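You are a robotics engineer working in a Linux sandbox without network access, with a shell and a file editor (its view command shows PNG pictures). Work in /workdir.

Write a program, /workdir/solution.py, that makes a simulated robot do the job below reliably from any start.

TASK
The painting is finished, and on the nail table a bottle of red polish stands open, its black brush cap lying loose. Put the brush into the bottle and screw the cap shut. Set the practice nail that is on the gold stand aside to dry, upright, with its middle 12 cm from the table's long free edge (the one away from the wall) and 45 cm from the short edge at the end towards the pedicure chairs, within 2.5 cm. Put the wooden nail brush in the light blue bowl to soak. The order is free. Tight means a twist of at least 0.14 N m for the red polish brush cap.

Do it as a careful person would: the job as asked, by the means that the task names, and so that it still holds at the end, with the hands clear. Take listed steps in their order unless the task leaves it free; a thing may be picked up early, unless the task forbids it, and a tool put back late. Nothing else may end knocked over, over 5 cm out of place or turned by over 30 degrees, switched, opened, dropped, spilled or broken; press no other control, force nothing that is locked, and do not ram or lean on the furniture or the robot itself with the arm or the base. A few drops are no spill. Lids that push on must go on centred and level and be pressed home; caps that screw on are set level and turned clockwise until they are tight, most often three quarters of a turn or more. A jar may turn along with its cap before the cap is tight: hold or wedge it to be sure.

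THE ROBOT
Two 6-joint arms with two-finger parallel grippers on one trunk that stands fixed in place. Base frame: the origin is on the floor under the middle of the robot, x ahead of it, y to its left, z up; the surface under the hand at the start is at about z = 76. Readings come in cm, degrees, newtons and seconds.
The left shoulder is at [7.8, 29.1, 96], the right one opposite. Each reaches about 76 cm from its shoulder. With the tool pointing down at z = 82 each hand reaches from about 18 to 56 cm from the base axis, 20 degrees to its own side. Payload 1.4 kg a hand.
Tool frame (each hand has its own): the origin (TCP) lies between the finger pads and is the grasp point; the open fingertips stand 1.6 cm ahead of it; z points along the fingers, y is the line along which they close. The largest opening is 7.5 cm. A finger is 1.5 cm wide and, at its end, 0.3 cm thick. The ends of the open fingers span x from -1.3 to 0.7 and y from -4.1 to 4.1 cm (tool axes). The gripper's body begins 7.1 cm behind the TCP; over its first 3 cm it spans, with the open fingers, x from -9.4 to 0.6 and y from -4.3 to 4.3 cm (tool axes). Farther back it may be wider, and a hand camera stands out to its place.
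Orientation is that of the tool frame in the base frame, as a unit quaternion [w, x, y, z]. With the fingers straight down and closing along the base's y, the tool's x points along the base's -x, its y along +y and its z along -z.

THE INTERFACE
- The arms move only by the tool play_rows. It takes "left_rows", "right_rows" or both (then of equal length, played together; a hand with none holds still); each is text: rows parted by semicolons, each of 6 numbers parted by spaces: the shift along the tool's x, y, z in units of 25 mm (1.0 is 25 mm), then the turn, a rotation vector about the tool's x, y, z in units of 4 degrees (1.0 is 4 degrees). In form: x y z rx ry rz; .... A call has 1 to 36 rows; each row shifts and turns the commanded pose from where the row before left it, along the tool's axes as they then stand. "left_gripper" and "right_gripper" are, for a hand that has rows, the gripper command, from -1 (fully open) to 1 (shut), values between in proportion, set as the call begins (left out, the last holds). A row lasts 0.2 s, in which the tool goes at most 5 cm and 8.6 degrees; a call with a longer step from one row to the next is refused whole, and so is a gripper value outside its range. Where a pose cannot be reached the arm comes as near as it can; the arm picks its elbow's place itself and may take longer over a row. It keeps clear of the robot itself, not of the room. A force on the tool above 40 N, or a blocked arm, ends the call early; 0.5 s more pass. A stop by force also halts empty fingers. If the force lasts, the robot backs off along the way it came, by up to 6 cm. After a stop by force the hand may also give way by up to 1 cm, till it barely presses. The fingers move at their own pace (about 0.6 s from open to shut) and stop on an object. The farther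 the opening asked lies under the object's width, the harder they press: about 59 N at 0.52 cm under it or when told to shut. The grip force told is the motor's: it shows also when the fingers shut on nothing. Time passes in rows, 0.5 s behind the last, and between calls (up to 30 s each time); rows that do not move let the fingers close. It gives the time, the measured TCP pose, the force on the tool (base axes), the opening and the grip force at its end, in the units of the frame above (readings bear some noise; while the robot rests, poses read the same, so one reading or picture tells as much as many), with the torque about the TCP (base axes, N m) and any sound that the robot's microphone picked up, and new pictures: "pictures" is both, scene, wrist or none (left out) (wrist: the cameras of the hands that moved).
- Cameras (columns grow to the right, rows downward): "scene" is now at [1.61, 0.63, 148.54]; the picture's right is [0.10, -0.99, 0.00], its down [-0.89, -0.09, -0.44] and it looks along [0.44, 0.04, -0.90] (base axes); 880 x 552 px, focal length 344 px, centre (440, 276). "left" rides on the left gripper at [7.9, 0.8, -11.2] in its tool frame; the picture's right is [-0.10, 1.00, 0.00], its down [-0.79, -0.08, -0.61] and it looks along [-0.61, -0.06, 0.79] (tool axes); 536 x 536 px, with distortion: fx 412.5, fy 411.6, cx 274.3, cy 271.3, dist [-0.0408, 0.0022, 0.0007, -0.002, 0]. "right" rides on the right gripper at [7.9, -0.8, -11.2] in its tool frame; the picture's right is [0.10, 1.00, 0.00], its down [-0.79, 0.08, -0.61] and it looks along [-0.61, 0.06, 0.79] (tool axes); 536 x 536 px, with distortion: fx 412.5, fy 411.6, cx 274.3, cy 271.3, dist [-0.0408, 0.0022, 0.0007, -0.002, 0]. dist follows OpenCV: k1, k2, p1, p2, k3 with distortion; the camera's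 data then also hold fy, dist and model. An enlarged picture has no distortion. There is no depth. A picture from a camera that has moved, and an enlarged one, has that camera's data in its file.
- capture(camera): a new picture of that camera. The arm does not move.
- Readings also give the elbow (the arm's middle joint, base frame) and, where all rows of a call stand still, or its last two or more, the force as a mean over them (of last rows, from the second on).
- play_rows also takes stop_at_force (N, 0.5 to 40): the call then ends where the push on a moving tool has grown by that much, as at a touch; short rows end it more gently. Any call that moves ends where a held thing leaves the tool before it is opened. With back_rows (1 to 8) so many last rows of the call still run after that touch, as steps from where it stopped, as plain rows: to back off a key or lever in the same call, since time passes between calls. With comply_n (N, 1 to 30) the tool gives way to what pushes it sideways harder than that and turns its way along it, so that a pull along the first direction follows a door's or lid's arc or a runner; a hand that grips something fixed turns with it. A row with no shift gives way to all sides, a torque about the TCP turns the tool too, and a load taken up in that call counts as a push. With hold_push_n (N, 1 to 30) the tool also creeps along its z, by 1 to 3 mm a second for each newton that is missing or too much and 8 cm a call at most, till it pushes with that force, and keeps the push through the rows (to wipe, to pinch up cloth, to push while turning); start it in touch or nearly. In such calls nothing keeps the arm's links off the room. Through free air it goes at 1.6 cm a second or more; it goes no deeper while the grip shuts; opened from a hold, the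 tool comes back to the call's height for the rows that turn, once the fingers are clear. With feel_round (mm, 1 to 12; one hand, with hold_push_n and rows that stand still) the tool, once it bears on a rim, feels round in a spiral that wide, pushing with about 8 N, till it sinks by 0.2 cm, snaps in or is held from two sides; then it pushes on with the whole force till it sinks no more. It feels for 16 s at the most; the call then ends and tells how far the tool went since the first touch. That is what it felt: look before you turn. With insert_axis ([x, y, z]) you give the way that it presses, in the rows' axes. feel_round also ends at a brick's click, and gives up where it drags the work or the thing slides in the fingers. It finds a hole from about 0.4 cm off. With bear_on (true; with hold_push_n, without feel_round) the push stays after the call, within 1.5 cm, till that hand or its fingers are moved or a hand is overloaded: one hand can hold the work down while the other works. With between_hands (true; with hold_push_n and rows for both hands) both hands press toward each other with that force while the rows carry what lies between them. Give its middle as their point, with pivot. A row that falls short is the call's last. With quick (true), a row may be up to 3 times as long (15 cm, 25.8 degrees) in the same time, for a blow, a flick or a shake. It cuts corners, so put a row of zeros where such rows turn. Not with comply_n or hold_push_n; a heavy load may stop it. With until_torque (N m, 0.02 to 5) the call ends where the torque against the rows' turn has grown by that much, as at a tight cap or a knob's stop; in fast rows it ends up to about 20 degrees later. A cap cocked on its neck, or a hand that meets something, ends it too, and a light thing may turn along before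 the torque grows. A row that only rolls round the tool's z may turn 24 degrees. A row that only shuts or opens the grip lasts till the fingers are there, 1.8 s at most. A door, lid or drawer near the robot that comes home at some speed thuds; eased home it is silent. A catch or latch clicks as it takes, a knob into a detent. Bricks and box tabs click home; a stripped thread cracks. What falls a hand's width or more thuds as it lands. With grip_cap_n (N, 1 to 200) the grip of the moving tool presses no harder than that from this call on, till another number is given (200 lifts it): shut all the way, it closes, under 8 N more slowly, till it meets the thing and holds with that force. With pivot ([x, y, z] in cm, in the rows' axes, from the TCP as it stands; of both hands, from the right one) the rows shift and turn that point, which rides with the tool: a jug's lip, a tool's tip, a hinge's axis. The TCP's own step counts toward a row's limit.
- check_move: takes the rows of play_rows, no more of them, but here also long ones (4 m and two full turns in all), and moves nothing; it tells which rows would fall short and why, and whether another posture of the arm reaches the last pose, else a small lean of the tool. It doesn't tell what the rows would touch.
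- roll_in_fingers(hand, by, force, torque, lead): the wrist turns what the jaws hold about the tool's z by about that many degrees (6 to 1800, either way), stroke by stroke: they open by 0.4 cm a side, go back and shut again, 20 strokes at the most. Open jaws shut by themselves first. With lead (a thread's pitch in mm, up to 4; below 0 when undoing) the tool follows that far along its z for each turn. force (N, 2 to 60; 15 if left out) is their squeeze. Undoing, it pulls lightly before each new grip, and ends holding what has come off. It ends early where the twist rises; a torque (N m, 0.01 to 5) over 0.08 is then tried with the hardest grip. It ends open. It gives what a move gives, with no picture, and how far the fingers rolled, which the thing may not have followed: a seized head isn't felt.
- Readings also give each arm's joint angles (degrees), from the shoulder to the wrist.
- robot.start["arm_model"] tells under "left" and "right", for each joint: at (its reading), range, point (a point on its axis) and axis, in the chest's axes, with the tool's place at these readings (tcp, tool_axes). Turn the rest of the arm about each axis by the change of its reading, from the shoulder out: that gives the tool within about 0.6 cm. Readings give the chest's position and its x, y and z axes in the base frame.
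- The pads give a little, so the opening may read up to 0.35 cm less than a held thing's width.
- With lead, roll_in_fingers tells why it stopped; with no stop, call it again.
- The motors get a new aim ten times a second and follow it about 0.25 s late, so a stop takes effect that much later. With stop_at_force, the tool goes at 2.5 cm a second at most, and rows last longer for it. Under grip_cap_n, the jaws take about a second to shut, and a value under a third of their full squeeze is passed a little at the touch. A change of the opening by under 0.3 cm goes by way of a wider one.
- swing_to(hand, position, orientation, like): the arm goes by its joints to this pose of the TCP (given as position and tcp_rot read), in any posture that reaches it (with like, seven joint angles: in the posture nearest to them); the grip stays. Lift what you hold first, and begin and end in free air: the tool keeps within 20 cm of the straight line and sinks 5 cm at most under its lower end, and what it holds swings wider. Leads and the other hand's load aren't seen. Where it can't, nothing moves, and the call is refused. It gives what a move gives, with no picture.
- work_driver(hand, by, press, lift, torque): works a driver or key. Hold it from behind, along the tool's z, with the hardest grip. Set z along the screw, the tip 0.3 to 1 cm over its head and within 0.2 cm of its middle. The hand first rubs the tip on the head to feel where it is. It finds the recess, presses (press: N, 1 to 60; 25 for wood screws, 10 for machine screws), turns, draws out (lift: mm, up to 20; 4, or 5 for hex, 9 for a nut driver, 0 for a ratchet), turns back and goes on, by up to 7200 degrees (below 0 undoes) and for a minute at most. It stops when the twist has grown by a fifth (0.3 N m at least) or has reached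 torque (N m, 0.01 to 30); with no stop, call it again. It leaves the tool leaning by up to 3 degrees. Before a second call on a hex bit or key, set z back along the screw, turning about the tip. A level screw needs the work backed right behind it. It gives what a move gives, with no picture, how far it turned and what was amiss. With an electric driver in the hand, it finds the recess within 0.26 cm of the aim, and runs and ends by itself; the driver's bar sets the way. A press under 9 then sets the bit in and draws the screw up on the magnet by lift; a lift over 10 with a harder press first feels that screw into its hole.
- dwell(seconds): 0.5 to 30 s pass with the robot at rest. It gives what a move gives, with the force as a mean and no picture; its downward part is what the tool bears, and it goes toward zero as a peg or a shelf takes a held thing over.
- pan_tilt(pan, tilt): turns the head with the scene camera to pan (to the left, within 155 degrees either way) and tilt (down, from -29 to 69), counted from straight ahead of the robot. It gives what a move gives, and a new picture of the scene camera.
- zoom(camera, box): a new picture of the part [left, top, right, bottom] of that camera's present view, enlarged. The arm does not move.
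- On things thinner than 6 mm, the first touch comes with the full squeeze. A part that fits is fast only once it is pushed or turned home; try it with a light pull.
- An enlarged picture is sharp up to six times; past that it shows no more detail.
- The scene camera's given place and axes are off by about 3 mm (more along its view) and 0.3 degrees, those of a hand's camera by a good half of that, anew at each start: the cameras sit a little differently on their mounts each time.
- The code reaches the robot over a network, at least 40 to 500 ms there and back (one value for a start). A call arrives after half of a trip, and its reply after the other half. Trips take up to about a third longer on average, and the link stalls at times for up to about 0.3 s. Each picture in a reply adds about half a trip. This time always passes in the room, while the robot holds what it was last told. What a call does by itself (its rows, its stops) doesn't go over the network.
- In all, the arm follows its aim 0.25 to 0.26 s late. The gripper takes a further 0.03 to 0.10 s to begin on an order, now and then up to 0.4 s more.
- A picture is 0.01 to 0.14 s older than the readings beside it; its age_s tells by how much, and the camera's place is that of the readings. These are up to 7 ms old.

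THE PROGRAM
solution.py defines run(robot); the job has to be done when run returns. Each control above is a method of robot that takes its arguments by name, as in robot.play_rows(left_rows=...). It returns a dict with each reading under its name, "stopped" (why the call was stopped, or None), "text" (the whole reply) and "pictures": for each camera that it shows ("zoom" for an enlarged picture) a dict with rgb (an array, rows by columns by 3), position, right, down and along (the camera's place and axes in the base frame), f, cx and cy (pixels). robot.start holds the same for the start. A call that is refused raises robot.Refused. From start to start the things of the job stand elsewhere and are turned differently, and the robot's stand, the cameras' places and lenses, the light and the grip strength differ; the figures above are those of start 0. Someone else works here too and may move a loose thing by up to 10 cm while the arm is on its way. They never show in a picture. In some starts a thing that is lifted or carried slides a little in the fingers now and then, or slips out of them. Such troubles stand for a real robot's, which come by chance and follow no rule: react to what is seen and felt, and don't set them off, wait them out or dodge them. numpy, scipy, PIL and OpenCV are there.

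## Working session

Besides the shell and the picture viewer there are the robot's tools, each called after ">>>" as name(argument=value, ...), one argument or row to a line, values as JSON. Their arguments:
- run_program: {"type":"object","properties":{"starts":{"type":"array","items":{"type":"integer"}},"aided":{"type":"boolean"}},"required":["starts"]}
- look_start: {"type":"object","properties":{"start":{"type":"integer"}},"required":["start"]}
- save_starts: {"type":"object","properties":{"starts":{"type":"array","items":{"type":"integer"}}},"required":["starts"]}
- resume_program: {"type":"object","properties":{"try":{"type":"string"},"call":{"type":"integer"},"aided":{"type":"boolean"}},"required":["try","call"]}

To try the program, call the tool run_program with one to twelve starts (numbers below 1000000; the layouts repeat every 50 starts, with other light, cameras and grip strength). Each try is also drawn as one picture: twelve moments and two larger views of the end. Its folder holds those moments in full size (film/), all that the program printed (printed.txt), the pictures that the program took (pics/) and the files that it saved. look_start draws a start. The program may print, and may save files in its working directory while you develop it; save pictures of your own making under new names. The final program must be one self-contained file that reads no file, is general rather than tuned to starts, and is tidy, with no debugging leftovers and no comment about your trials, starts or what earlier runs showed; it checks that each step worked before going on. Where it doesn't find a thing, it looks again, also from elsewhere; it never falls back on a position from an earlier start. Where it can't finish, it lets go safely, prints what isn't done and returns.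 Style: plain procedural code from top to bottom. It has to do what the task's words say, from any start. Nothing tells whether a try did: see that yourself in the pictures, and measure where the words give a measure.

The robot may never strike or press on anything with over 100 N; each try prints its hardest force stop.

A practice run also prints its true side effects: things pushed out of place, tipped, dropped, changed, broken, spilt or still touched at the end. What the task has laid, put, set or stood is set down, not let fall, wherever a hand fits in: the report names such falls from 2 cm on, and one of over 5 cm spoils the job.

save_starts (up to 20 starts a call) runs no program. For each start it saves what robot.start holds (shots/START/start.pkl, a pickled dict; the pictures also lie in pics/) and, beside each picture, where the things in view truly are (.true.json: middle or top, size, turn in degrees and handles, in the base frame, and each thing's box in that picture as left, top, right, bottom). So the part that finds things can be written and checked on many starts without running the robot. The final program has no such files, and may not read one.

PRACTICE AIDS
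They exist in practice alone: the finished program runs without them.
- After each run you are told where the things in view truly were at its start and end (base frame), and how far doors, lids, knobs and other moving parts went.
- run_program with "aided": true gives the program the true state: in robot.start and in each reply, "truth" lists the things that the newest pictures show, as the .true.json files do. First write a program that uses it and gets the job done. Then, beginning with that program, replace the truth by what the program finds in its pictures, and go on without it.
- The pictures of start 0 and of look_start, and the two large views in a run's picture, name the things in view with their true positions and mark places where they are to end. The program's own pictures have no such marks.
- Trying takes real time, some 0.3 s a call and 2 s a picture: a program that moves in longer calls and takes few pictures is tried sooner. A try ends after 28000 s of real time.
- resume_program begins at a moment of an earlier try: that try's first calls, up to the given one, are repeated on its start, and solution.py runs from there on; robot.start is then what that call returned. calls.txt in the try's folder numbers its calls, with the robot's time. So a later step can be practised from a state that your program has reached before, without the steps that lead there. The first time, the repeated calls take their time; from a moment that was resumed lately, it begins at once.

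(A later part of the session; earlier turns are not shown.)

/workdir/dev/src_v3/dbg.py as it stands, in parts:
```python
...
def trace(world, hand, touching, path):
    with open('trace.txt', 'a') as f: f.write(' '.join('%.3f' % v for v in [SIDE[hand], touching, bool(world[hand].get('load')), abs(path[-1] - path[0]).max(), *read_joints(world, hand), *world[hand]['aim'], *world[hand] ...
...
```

View /workdir/pics/a.png

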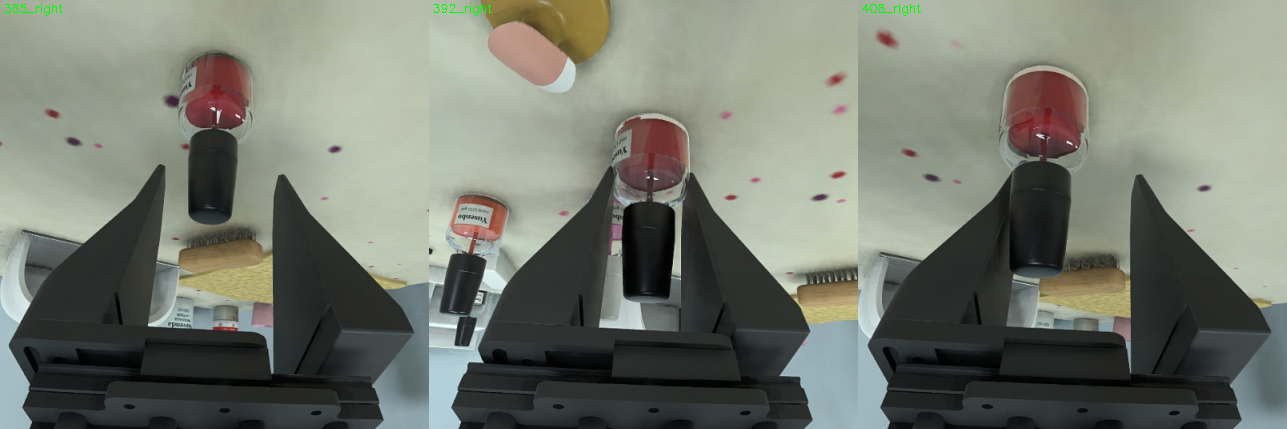

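```bash
cd /workdir; python3 - <<'E'
import numpy as np,glob
np.set_printoptions(linewidth=200,suppress=True,precision=1)
t=np.loadtxt('runs/053_start1069/trace.txt')
i=np.flatnonzero((abs(t[:,4]+18.8)<1)&(t[:,2]==1)&(t[:,1]==1))
print(i); print(t[i[-1]-3:i[-1]+3,:16])
T=np.vstack([np.loadtxt(f) for f in glob.glob('runs/0[45]*/trace.txt')])
m=(T[:,6]>138)&(T[:,7]<15)
print(T[m][:, :16][:30])
import pickle
s=pickle.load(open('shots/0/start.pkl','rb'))
for j in s['arm_model']['right']['joints'] if 'joints' in s['arm_model']['right'] else s['arm_model']['right'].items(): print(j)
E
grep -h "^STOP" runs/0[345]*/log.txt | grep -v "left the tool" | cut -c1-230
```

```text
[187]
[[ -1.    1.    0.    2.8  23.   20.3 133.6   1.1 105.5  33.6  22.7  20.6 134.7   0.  105.3  33. ]
 [ -1.    0.    1.   41.5 -17.8   8.6 143.9  -2.5  87.8  -1.9 -18.7   8.  144.2  -2.6  87.7  -3. ]
 [ -1.    0.    1.    0.  -18.9   8.9 143.8  -2.8  87.1  -2.8 -19.5   9.8 143.3  -3.5  87.5  -3.7]
 [ -1.    1.    1.    4.1 -18.6  10.5 144.2  -8.   87.3  -2.8 -19.   14.2 145.1  -8.7  88.   -3.4]
 [ -1.    0.    1.    0.1 -19.2  11.1 148.2 -13.8  87.4  -3.5 -19.    8.9 143.3  -6.8  87.4  -3.4]
 [ -1.    0.    1.   42.1  22.8  16.3 131.4   7.1 105.5  33.2  23.1  16.7 131.3   7.1 105.6  33.3]]
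[[  1.    0.    1.   95.6  12.8  11.2 145.2 -18.9  42.7 -36.3  13.1  10.  146.  -19.3  42.2 -36.8]
 [  1.    0.    1.    0.   13.   11.  145.4 -19.1  42.5 -36.4  13.4   9.8 146.2 -19.3  42.2 -36.9]
 [  1.    0.    1.    8.5  21.3  12.4 138.5 -17.8  48.3 -28.9  21.8  12.  138.4 -17.8  49.1 -28.6]
 [  1.    1.    1.    2.1  21.6  14.9 139.1 -21.8  49.1 -28.8  21.9  14.7 139.6 -22.1  48.8 -28.6]
 [  1.    1.    1.    1.   21.4  15.8 139.1 -22.4  49.1 -28.8  21.5  15.7 139.9 -23.3  48.8 -28.4]
 [  1.    1.    1.    3.8  21.3  18.9 140.  -26.8  49.  -28.7  21.3  18.7 140.7 -27.1  48.8 -28.5]
 [  1.    1.    1.    0.   21.3  19.1 140.  -26.9  49.  -28.8  21.3  19.1 140.4 -27.3  48.7 -29.1]
 [  1.    1.    1.    1.   21.4  20.1 140.3 -28.5  49.  -28.7  21.4  20.2 140.8 -28.6  48.7 -29.2]
 [  1.    1.    1.    1.8  21.3  22.1 140.3 -30.2  49.  -28.7  21.2  22.  141.  -30.7  48.7 -29.3]
 [  1.    1.    1.    1.1  21.2  22.9 140.4 -31.4  48.5 -29.1  21.3  23.1 141.2 -31.9  48.7 -29.3]
 [  1.    1.    1.    1.5  21.3  23.8 139.9 -32.7  48.4 -28.4  21.5  24.4 140.6 -33.   49.5 -28.5]
 [  1.    1.    1.    0.3  21.3  24.  139.5 -32.6  48.3 -28.1  21.5  24.  139.9 -33.2  48.9 -28. ]
 [  1.    1.    1.   10.3  21.5  22.4 140.5 -30.9  49.4 -29.1  21.9  22.4 141.2 -31.3  49.7 -29.2]
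 [ -1.    0.    1.  108.1  56.   11.  147.4 -36.1 113.9  14.   56.2  10.5 148.  -36.9 114.3  13.6]
 [ -1.    0.    1.    0.   56.6  12.1 148.6 -38.3 114.   13.8  56.7  12.1 148.9 -38.1 114.1  14. ]
 [ -1.    1.    1.    3.9  52.3  22.  138.1 -38.  110.6  11.9  52.1  22.4 138.6 -38.8 110.1  11.8]
 [ -1.    1.    1.    0.4  52.4  22.3 138.1 -38.1 110.6  11.9  52.2  22.6 138.5 -38.9 110.1  11.8]
 [ -1.    1.    1.    0.9  52.3  23.1 138.2 -39.4 110.6  11.9  52.1  23.7 138.7 -40.2 110.1  11.7]
 [ -1.    1.    1.    1.5  52.2  24.3 138.5 -41.8 110.4  11.8  52.3  25.1 138.8 -41.7 110.1  11.7]
 [ -1.    1.    1.    0.9  52.4  25.8 138.7 -43.7 110.5  11.7  52.4  26.1 138.9 -42.8 110.3  11.8]
 [ -1.    1.    1.    1.3  52.4  26.9 138.1 -45.  110.7  11.8  52.4  27.9 138.  -44.4 110.1  11.9]
 [ -1.    1.    1.    0.2  52.5  27.  138.2 -45.6 110.9  11.9  52.5  27.9 138.2 -45.8 110.7  11.9]
 [ -1.    0.    0.   18.1  30.7  16.3 145.  -39.9  55.2 -18.9  30.6  16.8 145.4 -40.3  54.8 -19.4]
 [ -1.    1.    0.    8.2  39.9  25.7 140.3 -50.   72.6  -8.2  39.8  25.3 140.7 -50.1  72.3  -8. ]
 [ -1.    1.    0.    8.7  44.1  25.4 142.1 -53.1  85.3  -1.9  44.2  24.7 142.4 -52.6  85.2  -1.6]
 [ -1.    1.    0.    8.8  48.5  25.2 142.1 -52.6  98.1   4.2  48.7  24.7 141.9 -51.6  98.4   4.6]
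 [ -1.    1.    0.    8.5  52.9  25.3 140.3 -49.  111.1  10.6  53.   25.9 140.1 -48.6 111.2  11.1]
 [ -1.    1.    0.    8.3  39.7  25.5 140.4 -49.7  71.7  -8.5  39.8  25.1 140.9 -50.1  72.4  -8. ]
 [ -1.    1.    0.    8.7  43.9  25.1 142.3 -53.   84.6  -2.2  44.2  24.6 142.6 -52.6  85.3  -1.5]
 [ -1.    1.    0.    8.8  48.7  24.8 142.1 -52.   98.5   4.2  48.7  24.6 141.7 -51.4  98.4   4.7]]
('at', [42.33, 13.64, 0.0, 83.07, 83.48, 90.42, 42.06])
('range', [[-148.0, 173.0], [-88.0, 118.0], [0.0, 0.0], [2.0, 175.0], [-88.0, 88.0], [2.0, 178.0], [-118.0, 118.0]])
('point', [[6.0, -30.0, -4.09], [7.48, -28.65, 0.0], [7.48, -28.65, 0.0], [12.08, -24.46, 25.66], [30.58, -7.6, 28.75], [33.49, -4.96, 21.34], [30.58, -7.65, 17.82]])
('axis', [[0.0, 0.0, 1.0], [-0.6734, 0.7392, 0.0], [0.0, 0.0, 0.0], [-0.6734, 0.7392, 0.0], [-0.6734, 0.7392, 0.0], [-0.7392, -0.6734, 0.0033], [0.0026, -0.0077, -1.0]])
('slides', [False, False, False, False, False, False, False])
('tcp', [26.21, -7.77, 4.71])
('tool_axes', [[-1.0, -0.0048, -0.0025], [-0.0048, 1.0, -0.0077], [0.0026, -0.0077, -1.0]])
STOP left stopped in row 5 (left hand): the arm was blocked; the commanded pose is now the measured one [] [39.7 47.8 71.6 62.4 87.2 13.2]
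STOP left stopped in row 3 (left hand): the arm was blocked; the commanded pose is now the measured one [] [17.7 46.1 73.9 51.2 95.8 42.6]
STOP left stopped in row 8 (left hand): the arm was blocked; the commanded pose is now the measured one [] [17.4 45.8 73.8 51.4 96.1 47.1]
STOP left stopped in row 1 (left hand): the arm was blocked; the commanded pose is now the measured one [] [17.7 46.2 73.1 52. 96.3 47.1]
STOP left stopped in row 1 (left hand): the arm was blocked; the commanded pose is now the measured one [] [17.6 45.6 74.2 50.4 95.9 47.2]
STOP left stopped in row 3 (left hand): the arm was blocked; the commanded pose is now the measured one [] [18.3 47.2 73. 51.3 95. 41.2]
STOP left stopped in row 8 (left hand): the arm was blocked; the commanded pose is now the measured one [] [35.1 51.9 61.9 52.7 104.7 59.1]
STOP left stopped in row 8 (left hand): the arm was blocked; the commanded pose is now the measured one [] [36.6 50.2 66.2 48.7 109.3 60.]
STOP left stopped in row 8 (left hand): the arm was blocked; the commanded pose is now the measured one [] [36.4 50. 66.9 47.3 108.7 60.2]
STOP left stopped in row 8 (left hand): the arm was blocked; the commanded pose is now the measured one [] [35. 52.1 61.7 52.4 104.6 59.6]
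STOP left stopped in row 8 (left hand): the arm was blocked; the commanded pose is now the measured one [] [34.9 52.3 61.4 52.6 104.3 59.]
STOP left stopped in row 8 (left hand): the arm was blocked; the commanded pose is now the measured one [] [34.9 52.6 61.1 52.9 104.2 59.4]
STOP left stopped in row 8 (left hand): the arm was blocked; the commanded pose is now the measured one [] [35. 51.8 63. 51.8 104.6 59.3]
STOP left stopped in row 8 (left hand): the arm was blocked; the commanded pose is now the measured one [] [35.1 52.2 61.9 52.3 104.6 59.2]
STOP left stopped in row 8 (left hand): the arm was blocked; the commanded pose is now the measured one [] [35.1 51.5 63.3 51.3 105.1 59.]
STOP left stopped in row 8 (left hand): the arm was blocked; the commanded pose is now the measured one [] [35.1 52. 61.7 52.4 104.7 59.4]
STOP left stopped in row 2 (left hand): the arm was blocked (hand on something outside); the commanded pose is now the measured one [] [15.1 68. 45.5 67.4 90. 0.]
STOP left stopped in row 1 (left hand): the arm was blocked (hand on something outside); the commanded pose is now the measured one [] [15. 41.6 96.7 16. 90.1 -0.2]
STOP left stopped in row 2 (left hand): the arm was blocked (hand on something outside); the commanded pose is now the measured one [] [15.2 48.3 85.4 16. 90.3 0.]
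STOP left stopped in row 2 (left hand): the arm was blocked (hand on something outside); the commanded pose is now the measured one [] [15. 53.2 74.8 53.4 90.1 0.]
STOP left stopped in row 1 (left hand): the force on the tool passed its limit at 40 N (the readings are from after the stop); the commanded pose is now the measured one [] [18.4 79.7 30. 42.6 40.6 -56.8]
STOP left stopped in row 5 (left hand): the force on the tool passed its limit at 40 N (the readings are from after the stop); the commanded pose is now the measured one [] [18.4 75.1 28.4 53.3 40.8 -56.9]
STOP left stopped in row 6 (left hand): the force on the tool passed its limit at 40 N (the readings are from after the stop); the commanded pose is now the measured one [] [18.3 68. 28.7 66.9 41.1 -56.9]
STOP left stopped in row 3 (left hand): the force on the tool passed its limit at 40 N (the readings are from after the stop); the commanded pose is now the measured one [] [18.3 68.1 27.2 72.3 41.1 -57.]
STOP left stopped in row 2 (left hand): the force on the tool passed its limit at 40 N (the readings are from after the stop); the commanded pose is now the measured one [] [18.2 69.3 28. 71.7 41.2 -57.2]
STOP left stopped in row 3 (left hand): the force on the tool passed its limit at 40 N (the readings are from after the stop); the commanded pose is now the measured one [] [18.2 68. 28. 72. 41. -57.3]
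STOP left stopped in row 2 (left hand): the force on the tool passed its limit at 40 N (the readings are from after the stop); the commanded pose is now the measured one [] [18.1 71.2 28.4 71.8 41.2 -57.3]
STOP left stopped in row 3 (left hand): the force on the tool passed its limit at 40 N (the readings are from after the stop); the commanded pose is now the measured one [] [18. 70.1 27.6 71.1 41.3 -57.4]
STOP left stopped in row 3 (left hand): the force on the tool passed its limit at 40 N (the readings are from after the stop); the commanded pose is now the measured one [] [18. 70.1 27.2 71.3 41.3 -57.5]
STOP left stopped in row 4 (left hand): the force on the tool passed its limit at 40 N (the readings are from after the stop); the commanded pose is now the measured one [] [18. 67.2 28.3 71.6 41.7 -57.5]
STOP left stopped in row 4 (left hand): the force on the tool passed its limit at 40 N (the readings are from after the stop); the commanded pose is now the measured one [] [17.8 65.3 27. 71.6 41.8 -57.7]
STOP left stopped in row 3 (left hand): the force on the tool passed its limit at 40 N (the readings are from after the stop); the commanded pose is now the measured one [] [17.7 64.8 26.4 72.3 42. -57.8]
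STOP left stopped in row 3 (left hand): the force on the tool passed its limit at 40 N (the readings are from after the stop); the commanded pose is now the measured one [] [17.7 65.3 26.9 72.7 42.1 -57.9]
STOP left stopped in row 3 (left hand): the force on the tool passed its limit at 40 N (the readings are from after the stop); the commanded pose is now the measured one [] [17.6 65.5 27.7 70.8 42.3 -58.]
STOP left stopped in row 4 (left hand): the force on the tool passed its limit at 40 N (the readings are from after the stop); the commanded pose is now the measured one [] [17.5 65.5 27.1 72.4 42.4 -58.4]
STOP left stopped in row 3 (left hand): the force on the tool passed its limit at 40 N (the readings are from after the stop); the commanded pose is now the measured one [] [17.4 68.1 28.2 72.6 42.4 -58.5]
STOP left stopped in row 4 (left hand): the force on the tool passed its limit at 40 N (the readings are from after the stop); the commanded pose is now the measured one [] [17.4 64.2 26.7 72.3 42.4 -58.7]
STOP left stopped in row 3 (left hand): the force on the tool passed its limit at 40 N (the readings are from after the stop); the commanded pose is now the measured one [] [17.3 65.4 27.9 71.7 42.6 -58.8]
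STOP left stopped in row 3 (left hand): the force on the tool passed its limit at 40 N (the readings are from after the stop); the commanded pose is now the measured one [] [17.3 66. 27.5 71.9 42.6 -58.8]
STOP left None ["left hand out of reach, approached as far as the arm can: row 1 (row 1: the arm can't take that pose from this posture; short by 0.0 cm and 3.0 degrees)"] [45.9 28. 135.4 -47.2 71.8 -5.6]
STOP right None ["right hand out of reach, approached as far as the arm can: row 4 (row 4: the arm would meet the robot's body; short by 1.0 cm and 0.0 degrees)"] [-103.7 -9.2 152.9 32.5 54.2 -80.3]
STOP right None ["right hand out of reach, approached as far as the arm can: row 2 (row 2: the arm would meet the robot's body; short by 0.4 cm and 0.0 degrees)"] [-54.6 13.3 121. 65.1 94. -11.4]
STOP right None ["right hand out of reach, approached as far as the arm can: row 3 (row 3: the arm would meet the robot's body; short by 1.2 cm and 0.0 degrees)"] [-50.4 10.3 123.9 64.3 96.3 -20.6]
STOP right None ["right hand out of reach, approached as far as the arm can: row 6 (row 6: the arm would meet the robot's body; short by 0.3 cm and 0.0 degrees)"] [-53.5 8.5 138.2 45.1 75.5 83.9]
STOP right None ["right hand out of reach, approached as far as the arm can: row 1 (row 1: the arm can't take that pose from this posture; short by 0.0 cm and 4.0 degrees)"] [-18.8 10.1 144. -7.8 87. -2.7]
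STOP right stopped in row 2 (right hand): the force on the tool passed its limit at 40 N (the readings are from after the stop); the commanded pose is now the measured one [] [6.5 71.1 36.9 71. 62.4 -78.6]
STOP right None ["right hand out of reach, approached as far as the arm can: row 3 (row 3: the arm would meet the robot's body; short by 0.8 cm and 0.0 degrees)"] [-66. -0.6 148.1 41.5 128.7 94.4]
```

```bash
cd /workdir && wc -l src/*.py && cat src/g_work.py
```

```text
  236 src/a_head.py
  227 src/b_hand.py
  277 src/c_see.py
  110 src/d_map.py
   37 src/dbg.py
  208 src/e_plan.py
  207 src/f_survey.py
  457 src/g_work.py
   53 src/z_run.py
 1812 total
# ---------------------------------------------------------------- taking and setting down

LOW = 2.0  # a load is carried at this height where nothing is in its way
EMPTY = 0.6  # fingers that shut farther than this hold nothing


def pick_up(world, hand, name, source, grasp):
    hold, pose = HOLDS[name], source @ grasp
    travel(world, hand, pose, HIGH)
    set_fingers(world, hand, hold["opening"])
    watch(world, hand)
    move(world, hand, raised(pose, 4.5))
    shift = find_again(world, watch(world, hand), name)
    pose, source = shifted(pose, shift), shifted(source, shift)
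    settle(world, hand, raised(pose, 4), 0.4)
    settle(world, hand, raised(pose, 1.2), 0.25)
    beyond = 0.55 if name == "stand" else TOUCH  # its foot is so flat that the fingertips have to meet the table
    if np.linalg.norm(move(world, hand, raised(pose, -beyond), 0.5, touching=True)) > beyond + 0.7:
        raise RuntimeError("the fingers do not get down round the " + name)
    del world["things"][name]
    width = set_fingers(world, hand, 0, hold["squeeze"])
    note(" grip", name, width, origin(true_pose(world, hand)) - origin(pose), world["reply"][hand + "_contact_force"])  # DEBUG
    if not hold["widths"][0] < width < hold["widths"][1]:
        set_fingers(world, hand, hold["opening"])
        raise RuntimeError("the fingers have not got hold of the " + name)
    world[hand]["load"] = {"name": name, "pose": np.linalg.inv(grasp), "source": source, "sliding": False, "tries": 0}


def check_load(world, hand):
    name = world[hand]["load"]["name"]
    if opening(world, hand) < EMPTY:
        raise RuntimeError("the %s has slipped out of the fingers" % name)


def tool_for(world, hand, target):
    """The pose of the tool that gives its load the target pose."""
    return target @ np.linalg.inv(world[hand]["load"]["pose"])


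def release(world, hand):
    name = world[hand]["load"]["name"]
    set_fingers(world, hand, min(HOLDS[name]["opening"], LEAVING))
    world[hand]["load"] = None
    move(world, hand, raised(true_pose(world, hand), 5), 1.0)


def set_down(world, hand, target, floor=LOW, beyond=TOUCH):
    pose = tool_for(world, hand, target)
    travel(world, hand, pose, floor)
    check_load(world, hand)
    watch(world, hand)
    settle(world, hand, raised(pose, 1.5), 0.3)
    move(world, hand, raised(pose, -beyond), 0.4, touching=True)
    note(" down", origin(true_pose(world, hand)) - origin(raised(pose, -beyond)))  # DEBUG
    release(world, hand)


def ease_aside(world, name, hand, source, grasp, step):
    """Slide a thing a little way along the table; only the open bottle may be moved more than once."""
    pick_up(world, hand, name, source, grasp)
    world[hand]["load"]["sliding"] = True
    world["eased"] |= {name} - {"bottle"}
    goal = shifted(true_pose(world, hand), step - TOUCH * UP)
    miss = move(world, hand, goal, 0.3, touching=True)
    move(world, hand, shifted(goal, -miss * [1, 1, 0]), 0.3, touching=True)
    note(" eased", name, miss, origin(true_pose(world, hand)) - origin(goal), truth_of(world, hand, name if name in NM else "bottle"))  # DEBUG
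    release(world, hand)


def carry(world, name, targets, into=None):
    """Take a thing a stage on its way; gives hand and target if it is now held for the last one."""
    room = plan_room(world, name)
    if room:
        ease_aside(world, *room)
        return None, None
    hand, source, grasp, target, final = plan_carry(world, name, targets, into)
    pick_up(world, hand, name, source, grasp)
    if final:
        return hand, target
    set_down(world, hand, target)
    return None, None


def put_away(world, hand):
    """Set a hand's load down on a place that is seen to be free, or back where it came from."""
    load = world[hand]["load"]
    name, before, clutter = load["name"], world["things"], world["clutter"]
    travel(world, hand, true_pose(world, hand), LOW)
    world["things"] = {}
    view = look_over(world)
    world["things"].pop(name, None)
    draw_map(world, [view])
    here = origin(true_pose(world, hand))
    spots = free_spots(world, free_space(world), here, here, 6, 40)[0]
    world["things"], world["clutter"] = {**before, **world["things"]}, clutter
    space = free_space(world)
    stops = np.concatenate([[load["source"]], *[spun(resting_pose(name, *spot[:2]), TURNS) for spot in spots]])
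    costs = pose_costs(world, hand, tool_for(world, hand, stops), LEAVING, space)
    costs[0] = 0 if clearance(space, placed(skin_points(name), stops[0])) > 0.3 and costs[0] < 20 else 50
    set_down(world, hand, stops[(costs + 0.1 * distance(origin(stops), here)).argmin()])


def let_go(world):
    """After a setback, free both hands of what they still hold.

    What has slipped from a low hand is on the table already, even if the fingers have caught it again."""
    if world["holder"]:
        part_hands(world)
    for hand in SIDE:
        load = world[hand]["load"]
        if load:
            slipped = "left the tool" in (world["reply"]["stopped"] or "")
            take_reply(world, hand, world["robot"].dwell(seconds=1))
            height = origin(true_pose(world, hand) @ load["pose"])[2] - origin(load["source"])[2]
            load["tries"] += 1
            if opening(world, hand) < EMPTY and not load["sliding"]:
                world[hand]["load"] = None
            elif load["sliding"] or (slipped and height < LOW + 1.5) or load["tries"] > 3:
                release(world, hand)
            else:
                put_away(world, hand)


# ---------------------------------------------------------------- putting the cap on

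CAP_RIM = NECK_TOP - CAP_SEAT  # this far over its seat the cap meets the neck's rim
TIP_RIM = CAP_RIM + STEM_LENGTH  # and this far over it the brush's tip does
PUSH = 0.9  # how far the tool is sent beyond the seat to try it


def close_look(world, hand, point, times):
    """An enlarged picture of a point from a hand's camera."""
    wide = hand_look(world, hand)
    read, error = read_pose(world, hand), pose_error(world, hand, read_joints(world, hand))
    return tinted(world, hand, displaced(enlarge(world, hand, wide, point, times), read, error))


def measure_cap(world, hand):
    """Find how the cap lies in the fingers."""
    tool, held = true_pose(world, hand), world[hand]["load"]["pose"]
    picture = close_look(world, hand, origin(tool @ held), 1.8)
    tool = true_pose(world, hand)

    def pose_of(numbers):
        return tool @ nudged(np.eye(4), numbers) @ held

    numbers, _ = fit_outline([picture], PARTS["cap"], pose_of, np.zeros(6), [0.5, 0.3, 0.5, 2, 8, 2],
                             (1.0, 0.6, 0.3, 0.2, 0.12, 0.08, 0.06))
    note(" in hand", numbers, _[0], "tilt", np.degrees(np.arccos(pose_of(numbers)[2, 2])), truth_of(world, hand, "cap"))  # DEBUG
    keep("cap%d" % world["reply"]["time_s"], (picture, tool, held, truth_of(world, hand, "cap")))  # DEBUG
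    world[hand]["load"]["pose"] = nudged(np.eye(4), numbers) @ held


def sight_bottle(world, hand, foot):
    """The middle of the bottle's foot, corrected by what a hand's camera sees of it from the side."""
    picture = close_look(world, hand, foot + 1.5 * UP, 2.8)
    found, shares = fit_outline([picture], [("reddish", POLISH_BODY)], lambda point: pose_at(point, np.eye(3)), foot,
                                [0.3, 0.3, 0.3], (0.8, 0.5, 0.3, 0.2, 0.12, 0.08))
    note(" sight", found - foot, shares[0], origin(true_pose(world, hand)) - found)  # DEBUG
    keep("sight%d" % world["reply"]["time_s"], (picture, true_pose(world, hand), world[hand]["load"], foot, truth_of(world, hand, "cap", "bottle")))  # DEBUG
    seen = shares[0, 0] > 0.25 and np.linalg.norm(found - foot) < 1.2
    return foot + seen * (found - foot) * [1, 1, 0.6]  # the glass blurs the polish's top and bottom


def dab(world, hand, pose, rim, depth, slack, most):
    """Dab the cap down here and there round its seat until it sinks by depth past the height of rim.

    Gives the place where it did, or None. The camera tells sideways places better than near and far."""
    offsets = grid_points([-0.75, -0.75], (61, 61), 40).reshape(-1, 3) * [1, 1, 0]
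    sideways = offsets @ pose[:3, 1]
    chance = np.exp(-(offsets ** 2).sum(1) / (2 * (0.12 + slack) ** 2) - sideways ** 2 / (2 * 0.15 ** 2))
    bias, felt = np.zeros(3), rim

    def go(offset, height):
        move(world, hand, shifted(pose, offset - bias + height * UP), 0.2, touching=True)
        return origin(true_pose(world, hand)) - origin(pose)

    for count in range(most):
        offset = offsets[ndimage.gaussian_filter(chance.reshape(61, 61), 25 * slack).argmax()]
        go(offset, felt + 0.8)
        above = go(offset, felt + 0.3)
        bias[2] += np.clip(above[2] - felt - 0.3, -0.15, 0.15)
        below = go(offset, felt - 0.35)
        if below[2] < felt - 0.1 or count == 0:
            below = go(offset, felt - 0.8)
        if 0.28 < felt - below[2] < depth:
            below = go(offset, felt - depth - 0.6)
        note("  dab", count, offset[:2], above, below, miss_of(world, hand, pose), level=1 if below[2] < felt - 0.28 or count == 0 else 2)  # DEBUG
        if below[2] < felt - depth:
            return below * [1, 1, 0]
        if below[2] > rim + 0.6:
            break
        met = (above + below) / 2
        felt, bias = (felt + below[2]) / 2, bias + 0.5 * (met - offset) * [1, 1, 0]
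        chance *= 1 - 0.8 * np.exp(-(distance(offsets, met) / slack) ** 4)
    return None


def seating(world, hand, foot, axes):
    """The pose of the tool at which its cap, with these axes, sits on the bottle."""
    return tool_for(world, hand, pose_at(foot + CAP_SEAT * UP, axes))


def line_up(world, hand, foot, axes):
    """Bring the cap before the bottle, sight both, and lift the brush over the neck; gives the bottle's foot."""
    pose = seating(world, hand, foot, axes)
    outlooks = shifted(pose, (TIP_RIM - 1) * UP - np.outer([5, 3.5, 2.5], heading(bearing(pose[:3, 2]))))
    free = np.isfinite(pose_costs(world, hand, outlooks, 2.2, free_space(world)))
    outlook = outlooks[free.argmax()] if free.any() else raised(pose, TIP_RIM + 1)
    travel(world, hand, outlook, LOW)
    check_load(world, hand)
    watch(world, hand)
    move(world, hand, outlook)
    measure_cap(world, hand)
    foot = sight_bottle(world, hand, foot)
    travel(world, hand, raised(seating(world, hand, foot, axes), TIP_RIM + 1.2), NECK_TOP + 1.2)
    check_places(world, scene_look(world))
    return foot


def lower_cap(world, hand, foot, axes):
    """Feel the brush into the neck, then the cap onto it; tells whether it sits there and bears a push."""
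    offset = dab(world, hand, seating(world, hand, foot, axes), TIP_RIM, 0.7, 0.2, 12)
    if offset is None:
        return False
    for most in (5, 10, 30):
        miss = move(world, hand, shifted(seating(world, hand, foot, axes), offset / 2 + 1.4 * UP), 0.25, touching=True)
        note(" entered", miss)  # DEBUG
        foot = sight_bottle(world, hand, foot)
        seat = seating(world, hand, foot, axes)
        if miss[2] > 0.85 or distance(origin(seat), origin(true_pose(world, hand))) > 0.8:
            return False
        sunk = dab(world, hand, seat, CAP_RIM, 0.28, 0.1, most)
        if sunk is not None:
            miss = move(world, hand, shifted(seat, sunk - PUSH * UP), 0.2, touching=True)
            note(" pushed", miss, miss_of(world, hand, seat))  # DEBUG
            move(world, hand, raised(true_pose(world, hand), -TOUCH), 0.2, touching=True)
            return miss[2] > PUSH / 2
    return False


def bottle_hangs_on(world, hand):
    """Whether the hand's camera sees the bottle's polish right under the lifted cap."""
    picture = tinted(world, hand, hand_look(world, hand))
    body = placed(POLISH_BODY - CAP_SEAT * UP, true_pose(world, hand) @ world[hand]["load"]["pose"])
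    note(" hangs on", (paint(picture, "reddish")[silhouette(picture, [body])] > 0).mean())  # DEBUG
    return (paint(picture, "reddish")[silhouette(picture, [body])] > 0).mean() > 0.3


def put_cap_on(world, hand, seat):
    """Set the held cap on the bottle. If in doubt, lift it: one that has caught the thread takes the bottle along."""
    travel(world, hand, true_pose(world, hand), LOW)
    check_load(world, hand)
    measure_cap(world, hand)
    axes = seat[:3, :3]
    foot = line_up(world, hand, origin(seat) - CAP_SEAT * UP, axes)
    height = true_pose(world, hand)[2, 3]
    if not lower_cap(world, hand, foot, axes):
        pose = true_pose(world, hand)
        move(world, hand, raised(pose, height - pose[2, 3]), 0.5, touching=True)
        if not bottle_hangs_on(world, hand):
            raise RuntimeError("the cap does not go down on the bottle")
        move(world, hand, raised(seating(world, hand, foot, axes), -TOUCH), 0.4, touching=True)
    world.update(seated=True, turned=0, tight=False)
    release(world, hand)


# ---------------------------------------------------------------- screwing it shut

YAWS = np.arange(0.0, 360, 10)
THREAD, EARLY = 360, 240  # degrees from seated to shut: the usual, and too few
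FIRM = 0.55  # N m: well over the twist that counts as tight, as the joints' friction blurs the reading


def tip_grip(foot, yaws, lean, height, back=0.0):
    """The pose with the fingertips round the bottle's axis at this height, or drawn back from there."""
    axes = tool_axes(yaws, lean)
    return pose_at(foot + height * UP - (0.8 + back) * axes[..., 2], axes)


def holding(foot, yaws):
    return tip_grip(foot, yaws, -41, 2.3)


def turning(foot, yaws, back=0.0):
    """With the same yaw, the turning hand comes from the side opposite the holding one."""
    return tip_grip(foot, yaws, 65, 6.6, back)


def plan_screwing(world):
    """The best place for the bottle, the hand that holds it, that hand's yaw, and a stroke's first and last."""
    space = free_space(world, "capped bottle")
    here = np.r_[world["things"]["capped bottle"][:2], TABLE_Z]
    feet = np.vstack([here, free_spots(world, space, here, here, 4.5, 150)[0]])[:, None]
    trouble = 5.0 * (distance(feet, here) > 0) + 0.05 * distance(feet, here)
    plans = []
    for holder, turner in OTHER.items():
        hold = pose_costs(world, holder, holding(feet, YAWS), HOLDS["capped bottle"]["opening"], space)
        twist = np.maximum(*[pose_costs(world, turner, turning(feet, YAWS, back), 3.6, space) for back in (0, 5)])
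        for first, last in ((3, -3), (3, -1), (2, -2), (1, -3)):
            steps = np.arange(first, last - 1, -1)
            costs = trouble + hold + np.max([np.roll(twist, -step, 1) for step in steps], 0) + 12 / (first - last)
            spot, yaw = np.unravel_index(costs.argmin(), costs.shape)
            plans.append((costs.min(), feet[spot, 0], holder, *(YAWS[yaw] + [0, 10 * first, 10 * last])))
    cost, *plan = min(plans, key=lambda found: found[0])
    note("screwing", cost, *plan)  # DEBUG
    if np.isinf(cost):
        raise RuntimeError("there is no place where both hands get at the bottle")
    return plan


def twist_between(world, holder):
    """The twist that the hands bear against each other."""
    return (world["reply"][OTHER[holder] + "_ft_torque"][2] - world["reply"][holder + "_ft_torque"][2]) / 2


def leave_cap(world, hand):
    """Take the strain off the joints, then open the fingers."""
    if opening(world, hand) < 3:
        play(world, hand, [read_joints(world, hand) + world[hand]["sag"]] * 2)
        set_fingers(world, hand, 3.6)


def stroke(world, foot, first, last):
    """Grip the cap anew and turn it from one yaw to the other; tells whether the twist rose on the way."""
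    holder, turner = world["holder"], OTHER[world["holder"]]
    leave_cap(world, turner)
    settle(world, turner, turning(foot, first), 0.2)
    if not 1.4 < set_fingers(world, turner, 0) < 2.5:
        raise RuntimeError("the fingers have not got hold of the cap")
    slack = max(twist_between(world, holder), 0)
    step = np.sign(last - first) * (10 if world["turned"] + first - last < THREAD - 30 else 2.5)
    state(world, turner, "grip %.2f" % slack, turning(foot, first)); world["tw"] = [slack]; world.setdefault("rel0", world["rel"][0])  # DEBUG
    for yaw in np.arange(first, last, step):
        poses = turning(foot - TOUCH * UP, yaw + step * np.arange(1, 4) / 3)
        drive(world, turner, joints_for(world, turner, poses)[0], touching=True)
        world["turned"] -= step
        world["tw"].append(twist_between(world, holder)); world["tw"][-1] > FIRM and state(world, turner, "tw %.2f" % world["tw"][-1], turning(foot, yaw))  # DEBUG
        if twist_between(world, holder) - slack > FIRM:
            note(" firm", world["turned"], np.array(world["tw"]), world["rel0"], world["rel"][0])  # DEBUG
            return True
    note(" stroke", world["turned"], np.array(world["tw"]), level=2)  # DEBUG
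    return False


def held_foot(world):
    holder = world["holder"]
    return np.r_[origin(true_pose(world, holder) @ world[holder]["load"]["pose"])[:2], TABLE_Z]


def part_hands(world):
    """Take the turning hand off the cap, then the holding one off the bottle."""
    holder, turner = world["holder"], OTHER[world["holder"]]
    if distance(origin(true_pose(world, turner)), held_foot(world)) < 3.5:
        leave_cap(world, turner)
        pose = true_pose(world, turner)
        move(world, turner, shifted(pose, -5 * pose[:3, 2]), 1.0)
    set_fingers(world, holder, HOLDS["capped bottle"]["opening"])
    world["holder"] = None
    release(world, holder)


def screw_cap(world, foot, holder, yaw, first, last):
    """Hold the bottle on the table with one hand, and turn the cap with the other until it is tight."""
    turner = OTHER[holder]
    pick_up(world, holder, "capped bottle", pose_at(foot, np.eye(3)), holding(np.zeros(3), yaw))
    world["holder"] = holder
    ready = turning(held_foot(world), first, 5)
    travel(world, turner, ready, HIGH)
    set_fingers(world, turner, 3.6)
    watch(world, turner)
    settle(world, turner, ready, 0.4)
    mismatch = sight_bottle(world, turner, held_foot(world)) - held_foot(world)
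    for least in (EARLY, 0):
        while not stroke(world, held_foot(world) + mismatch, first, last):
            if world["turned"] > 3 * THREAD:
                world["turned"] = 0
                raise RuntimeError("the cap does not get tight")
        if world["turned"] >= least:
            break
        while world["turned"] > -30:  # it binds early, as a cocked cap does: back it off and start the thread anew
            stroke(world, held_foot(world) + mismatch, last, first)
        world["turned"] = 0
    print("The cap is tight after %d degrees, at %.2f N m." % (world["turned"], twist_between(world, holder)))
    world["tight"] = True
    part_hands(world)


def polish_shut(world):
    return world["tight"] and "capped bottle" in world["things"] and world["home"] is None


def shift_bottle(world, place):
    hand, target = carry(world, "capped bottle", spun(resting_pose("bottle", *place[:2]), TURNS))
    if hand:
        set_down(world, hand, target)
    return hand is not None


def shut_polish(world):
    """Do the next stage: cap on, bottle to where both hands get at it, cap tight, bottle back."""
    place = world["things"].get("capped bottle")
    if place is None:
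        need(world, "bottle", "cap")
        seats = spun(raised(resting_pose("bottle", *world["things"]["bottle"]), CAP_SEAT), TURNS)
        hand, seat = carry(world, "cap", seats, "bottle")
        if hand:
            put_cap_on(world, hand, seat)
    elif world["tight"]:
        if shift_bottle(world, world["home"]):
            world["home"] = None
    else:
        foot, *grips = plan_screwing(world)
        if distance(foot, place) == 0:
            screw_cap(world, foot, *grips)
        else:
            if world["home"] is None:
                world["home"] = place
            shift_bottle(world, foot)


# ---------------------------------------------------------------- the nail brush and the practice nail

def need(world, *names):
    for name in names:
        if name not in world["things"]:
            raise RuntimeError("the %s is not found" % name)


def brush_soaks(world):
    things = world["things"]
    return {"brush", "bowl"} <= things.keys() and distance(things["brush"], things["bowl"]) < 5


def soak_brush(world):
    need(world, "brush", "bowl")
    hand, target = carry(world, "brush", spun(raised(resting_pose("bowl", *world["things"]["bowl"]), 1.7), TURNS))
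    if hand:
        set_down(world, hand, target, 7.5, 0.4)


def nail_dries(world):
    return "stand" in world["things"] and distance(world["things"]["stand"], drying_place(world)) < 1


def dry_nail(world):
    need(world, "stand")
    place, bottle = drying_place(world), world["things"].get("capped bottle")
    if bottle is not None and distance(bottle, place) < 4.5:
        for spot in free_spots(world, free_space(world), bottle, bottle, 6, 1)[0]:
            shift_bottle(world, spot)
        return
    hand, target = carry(world, "stand", spun(resting_pose("stand", *place), TURNS))
    if hand:
        set_down(world, hand, target)
```

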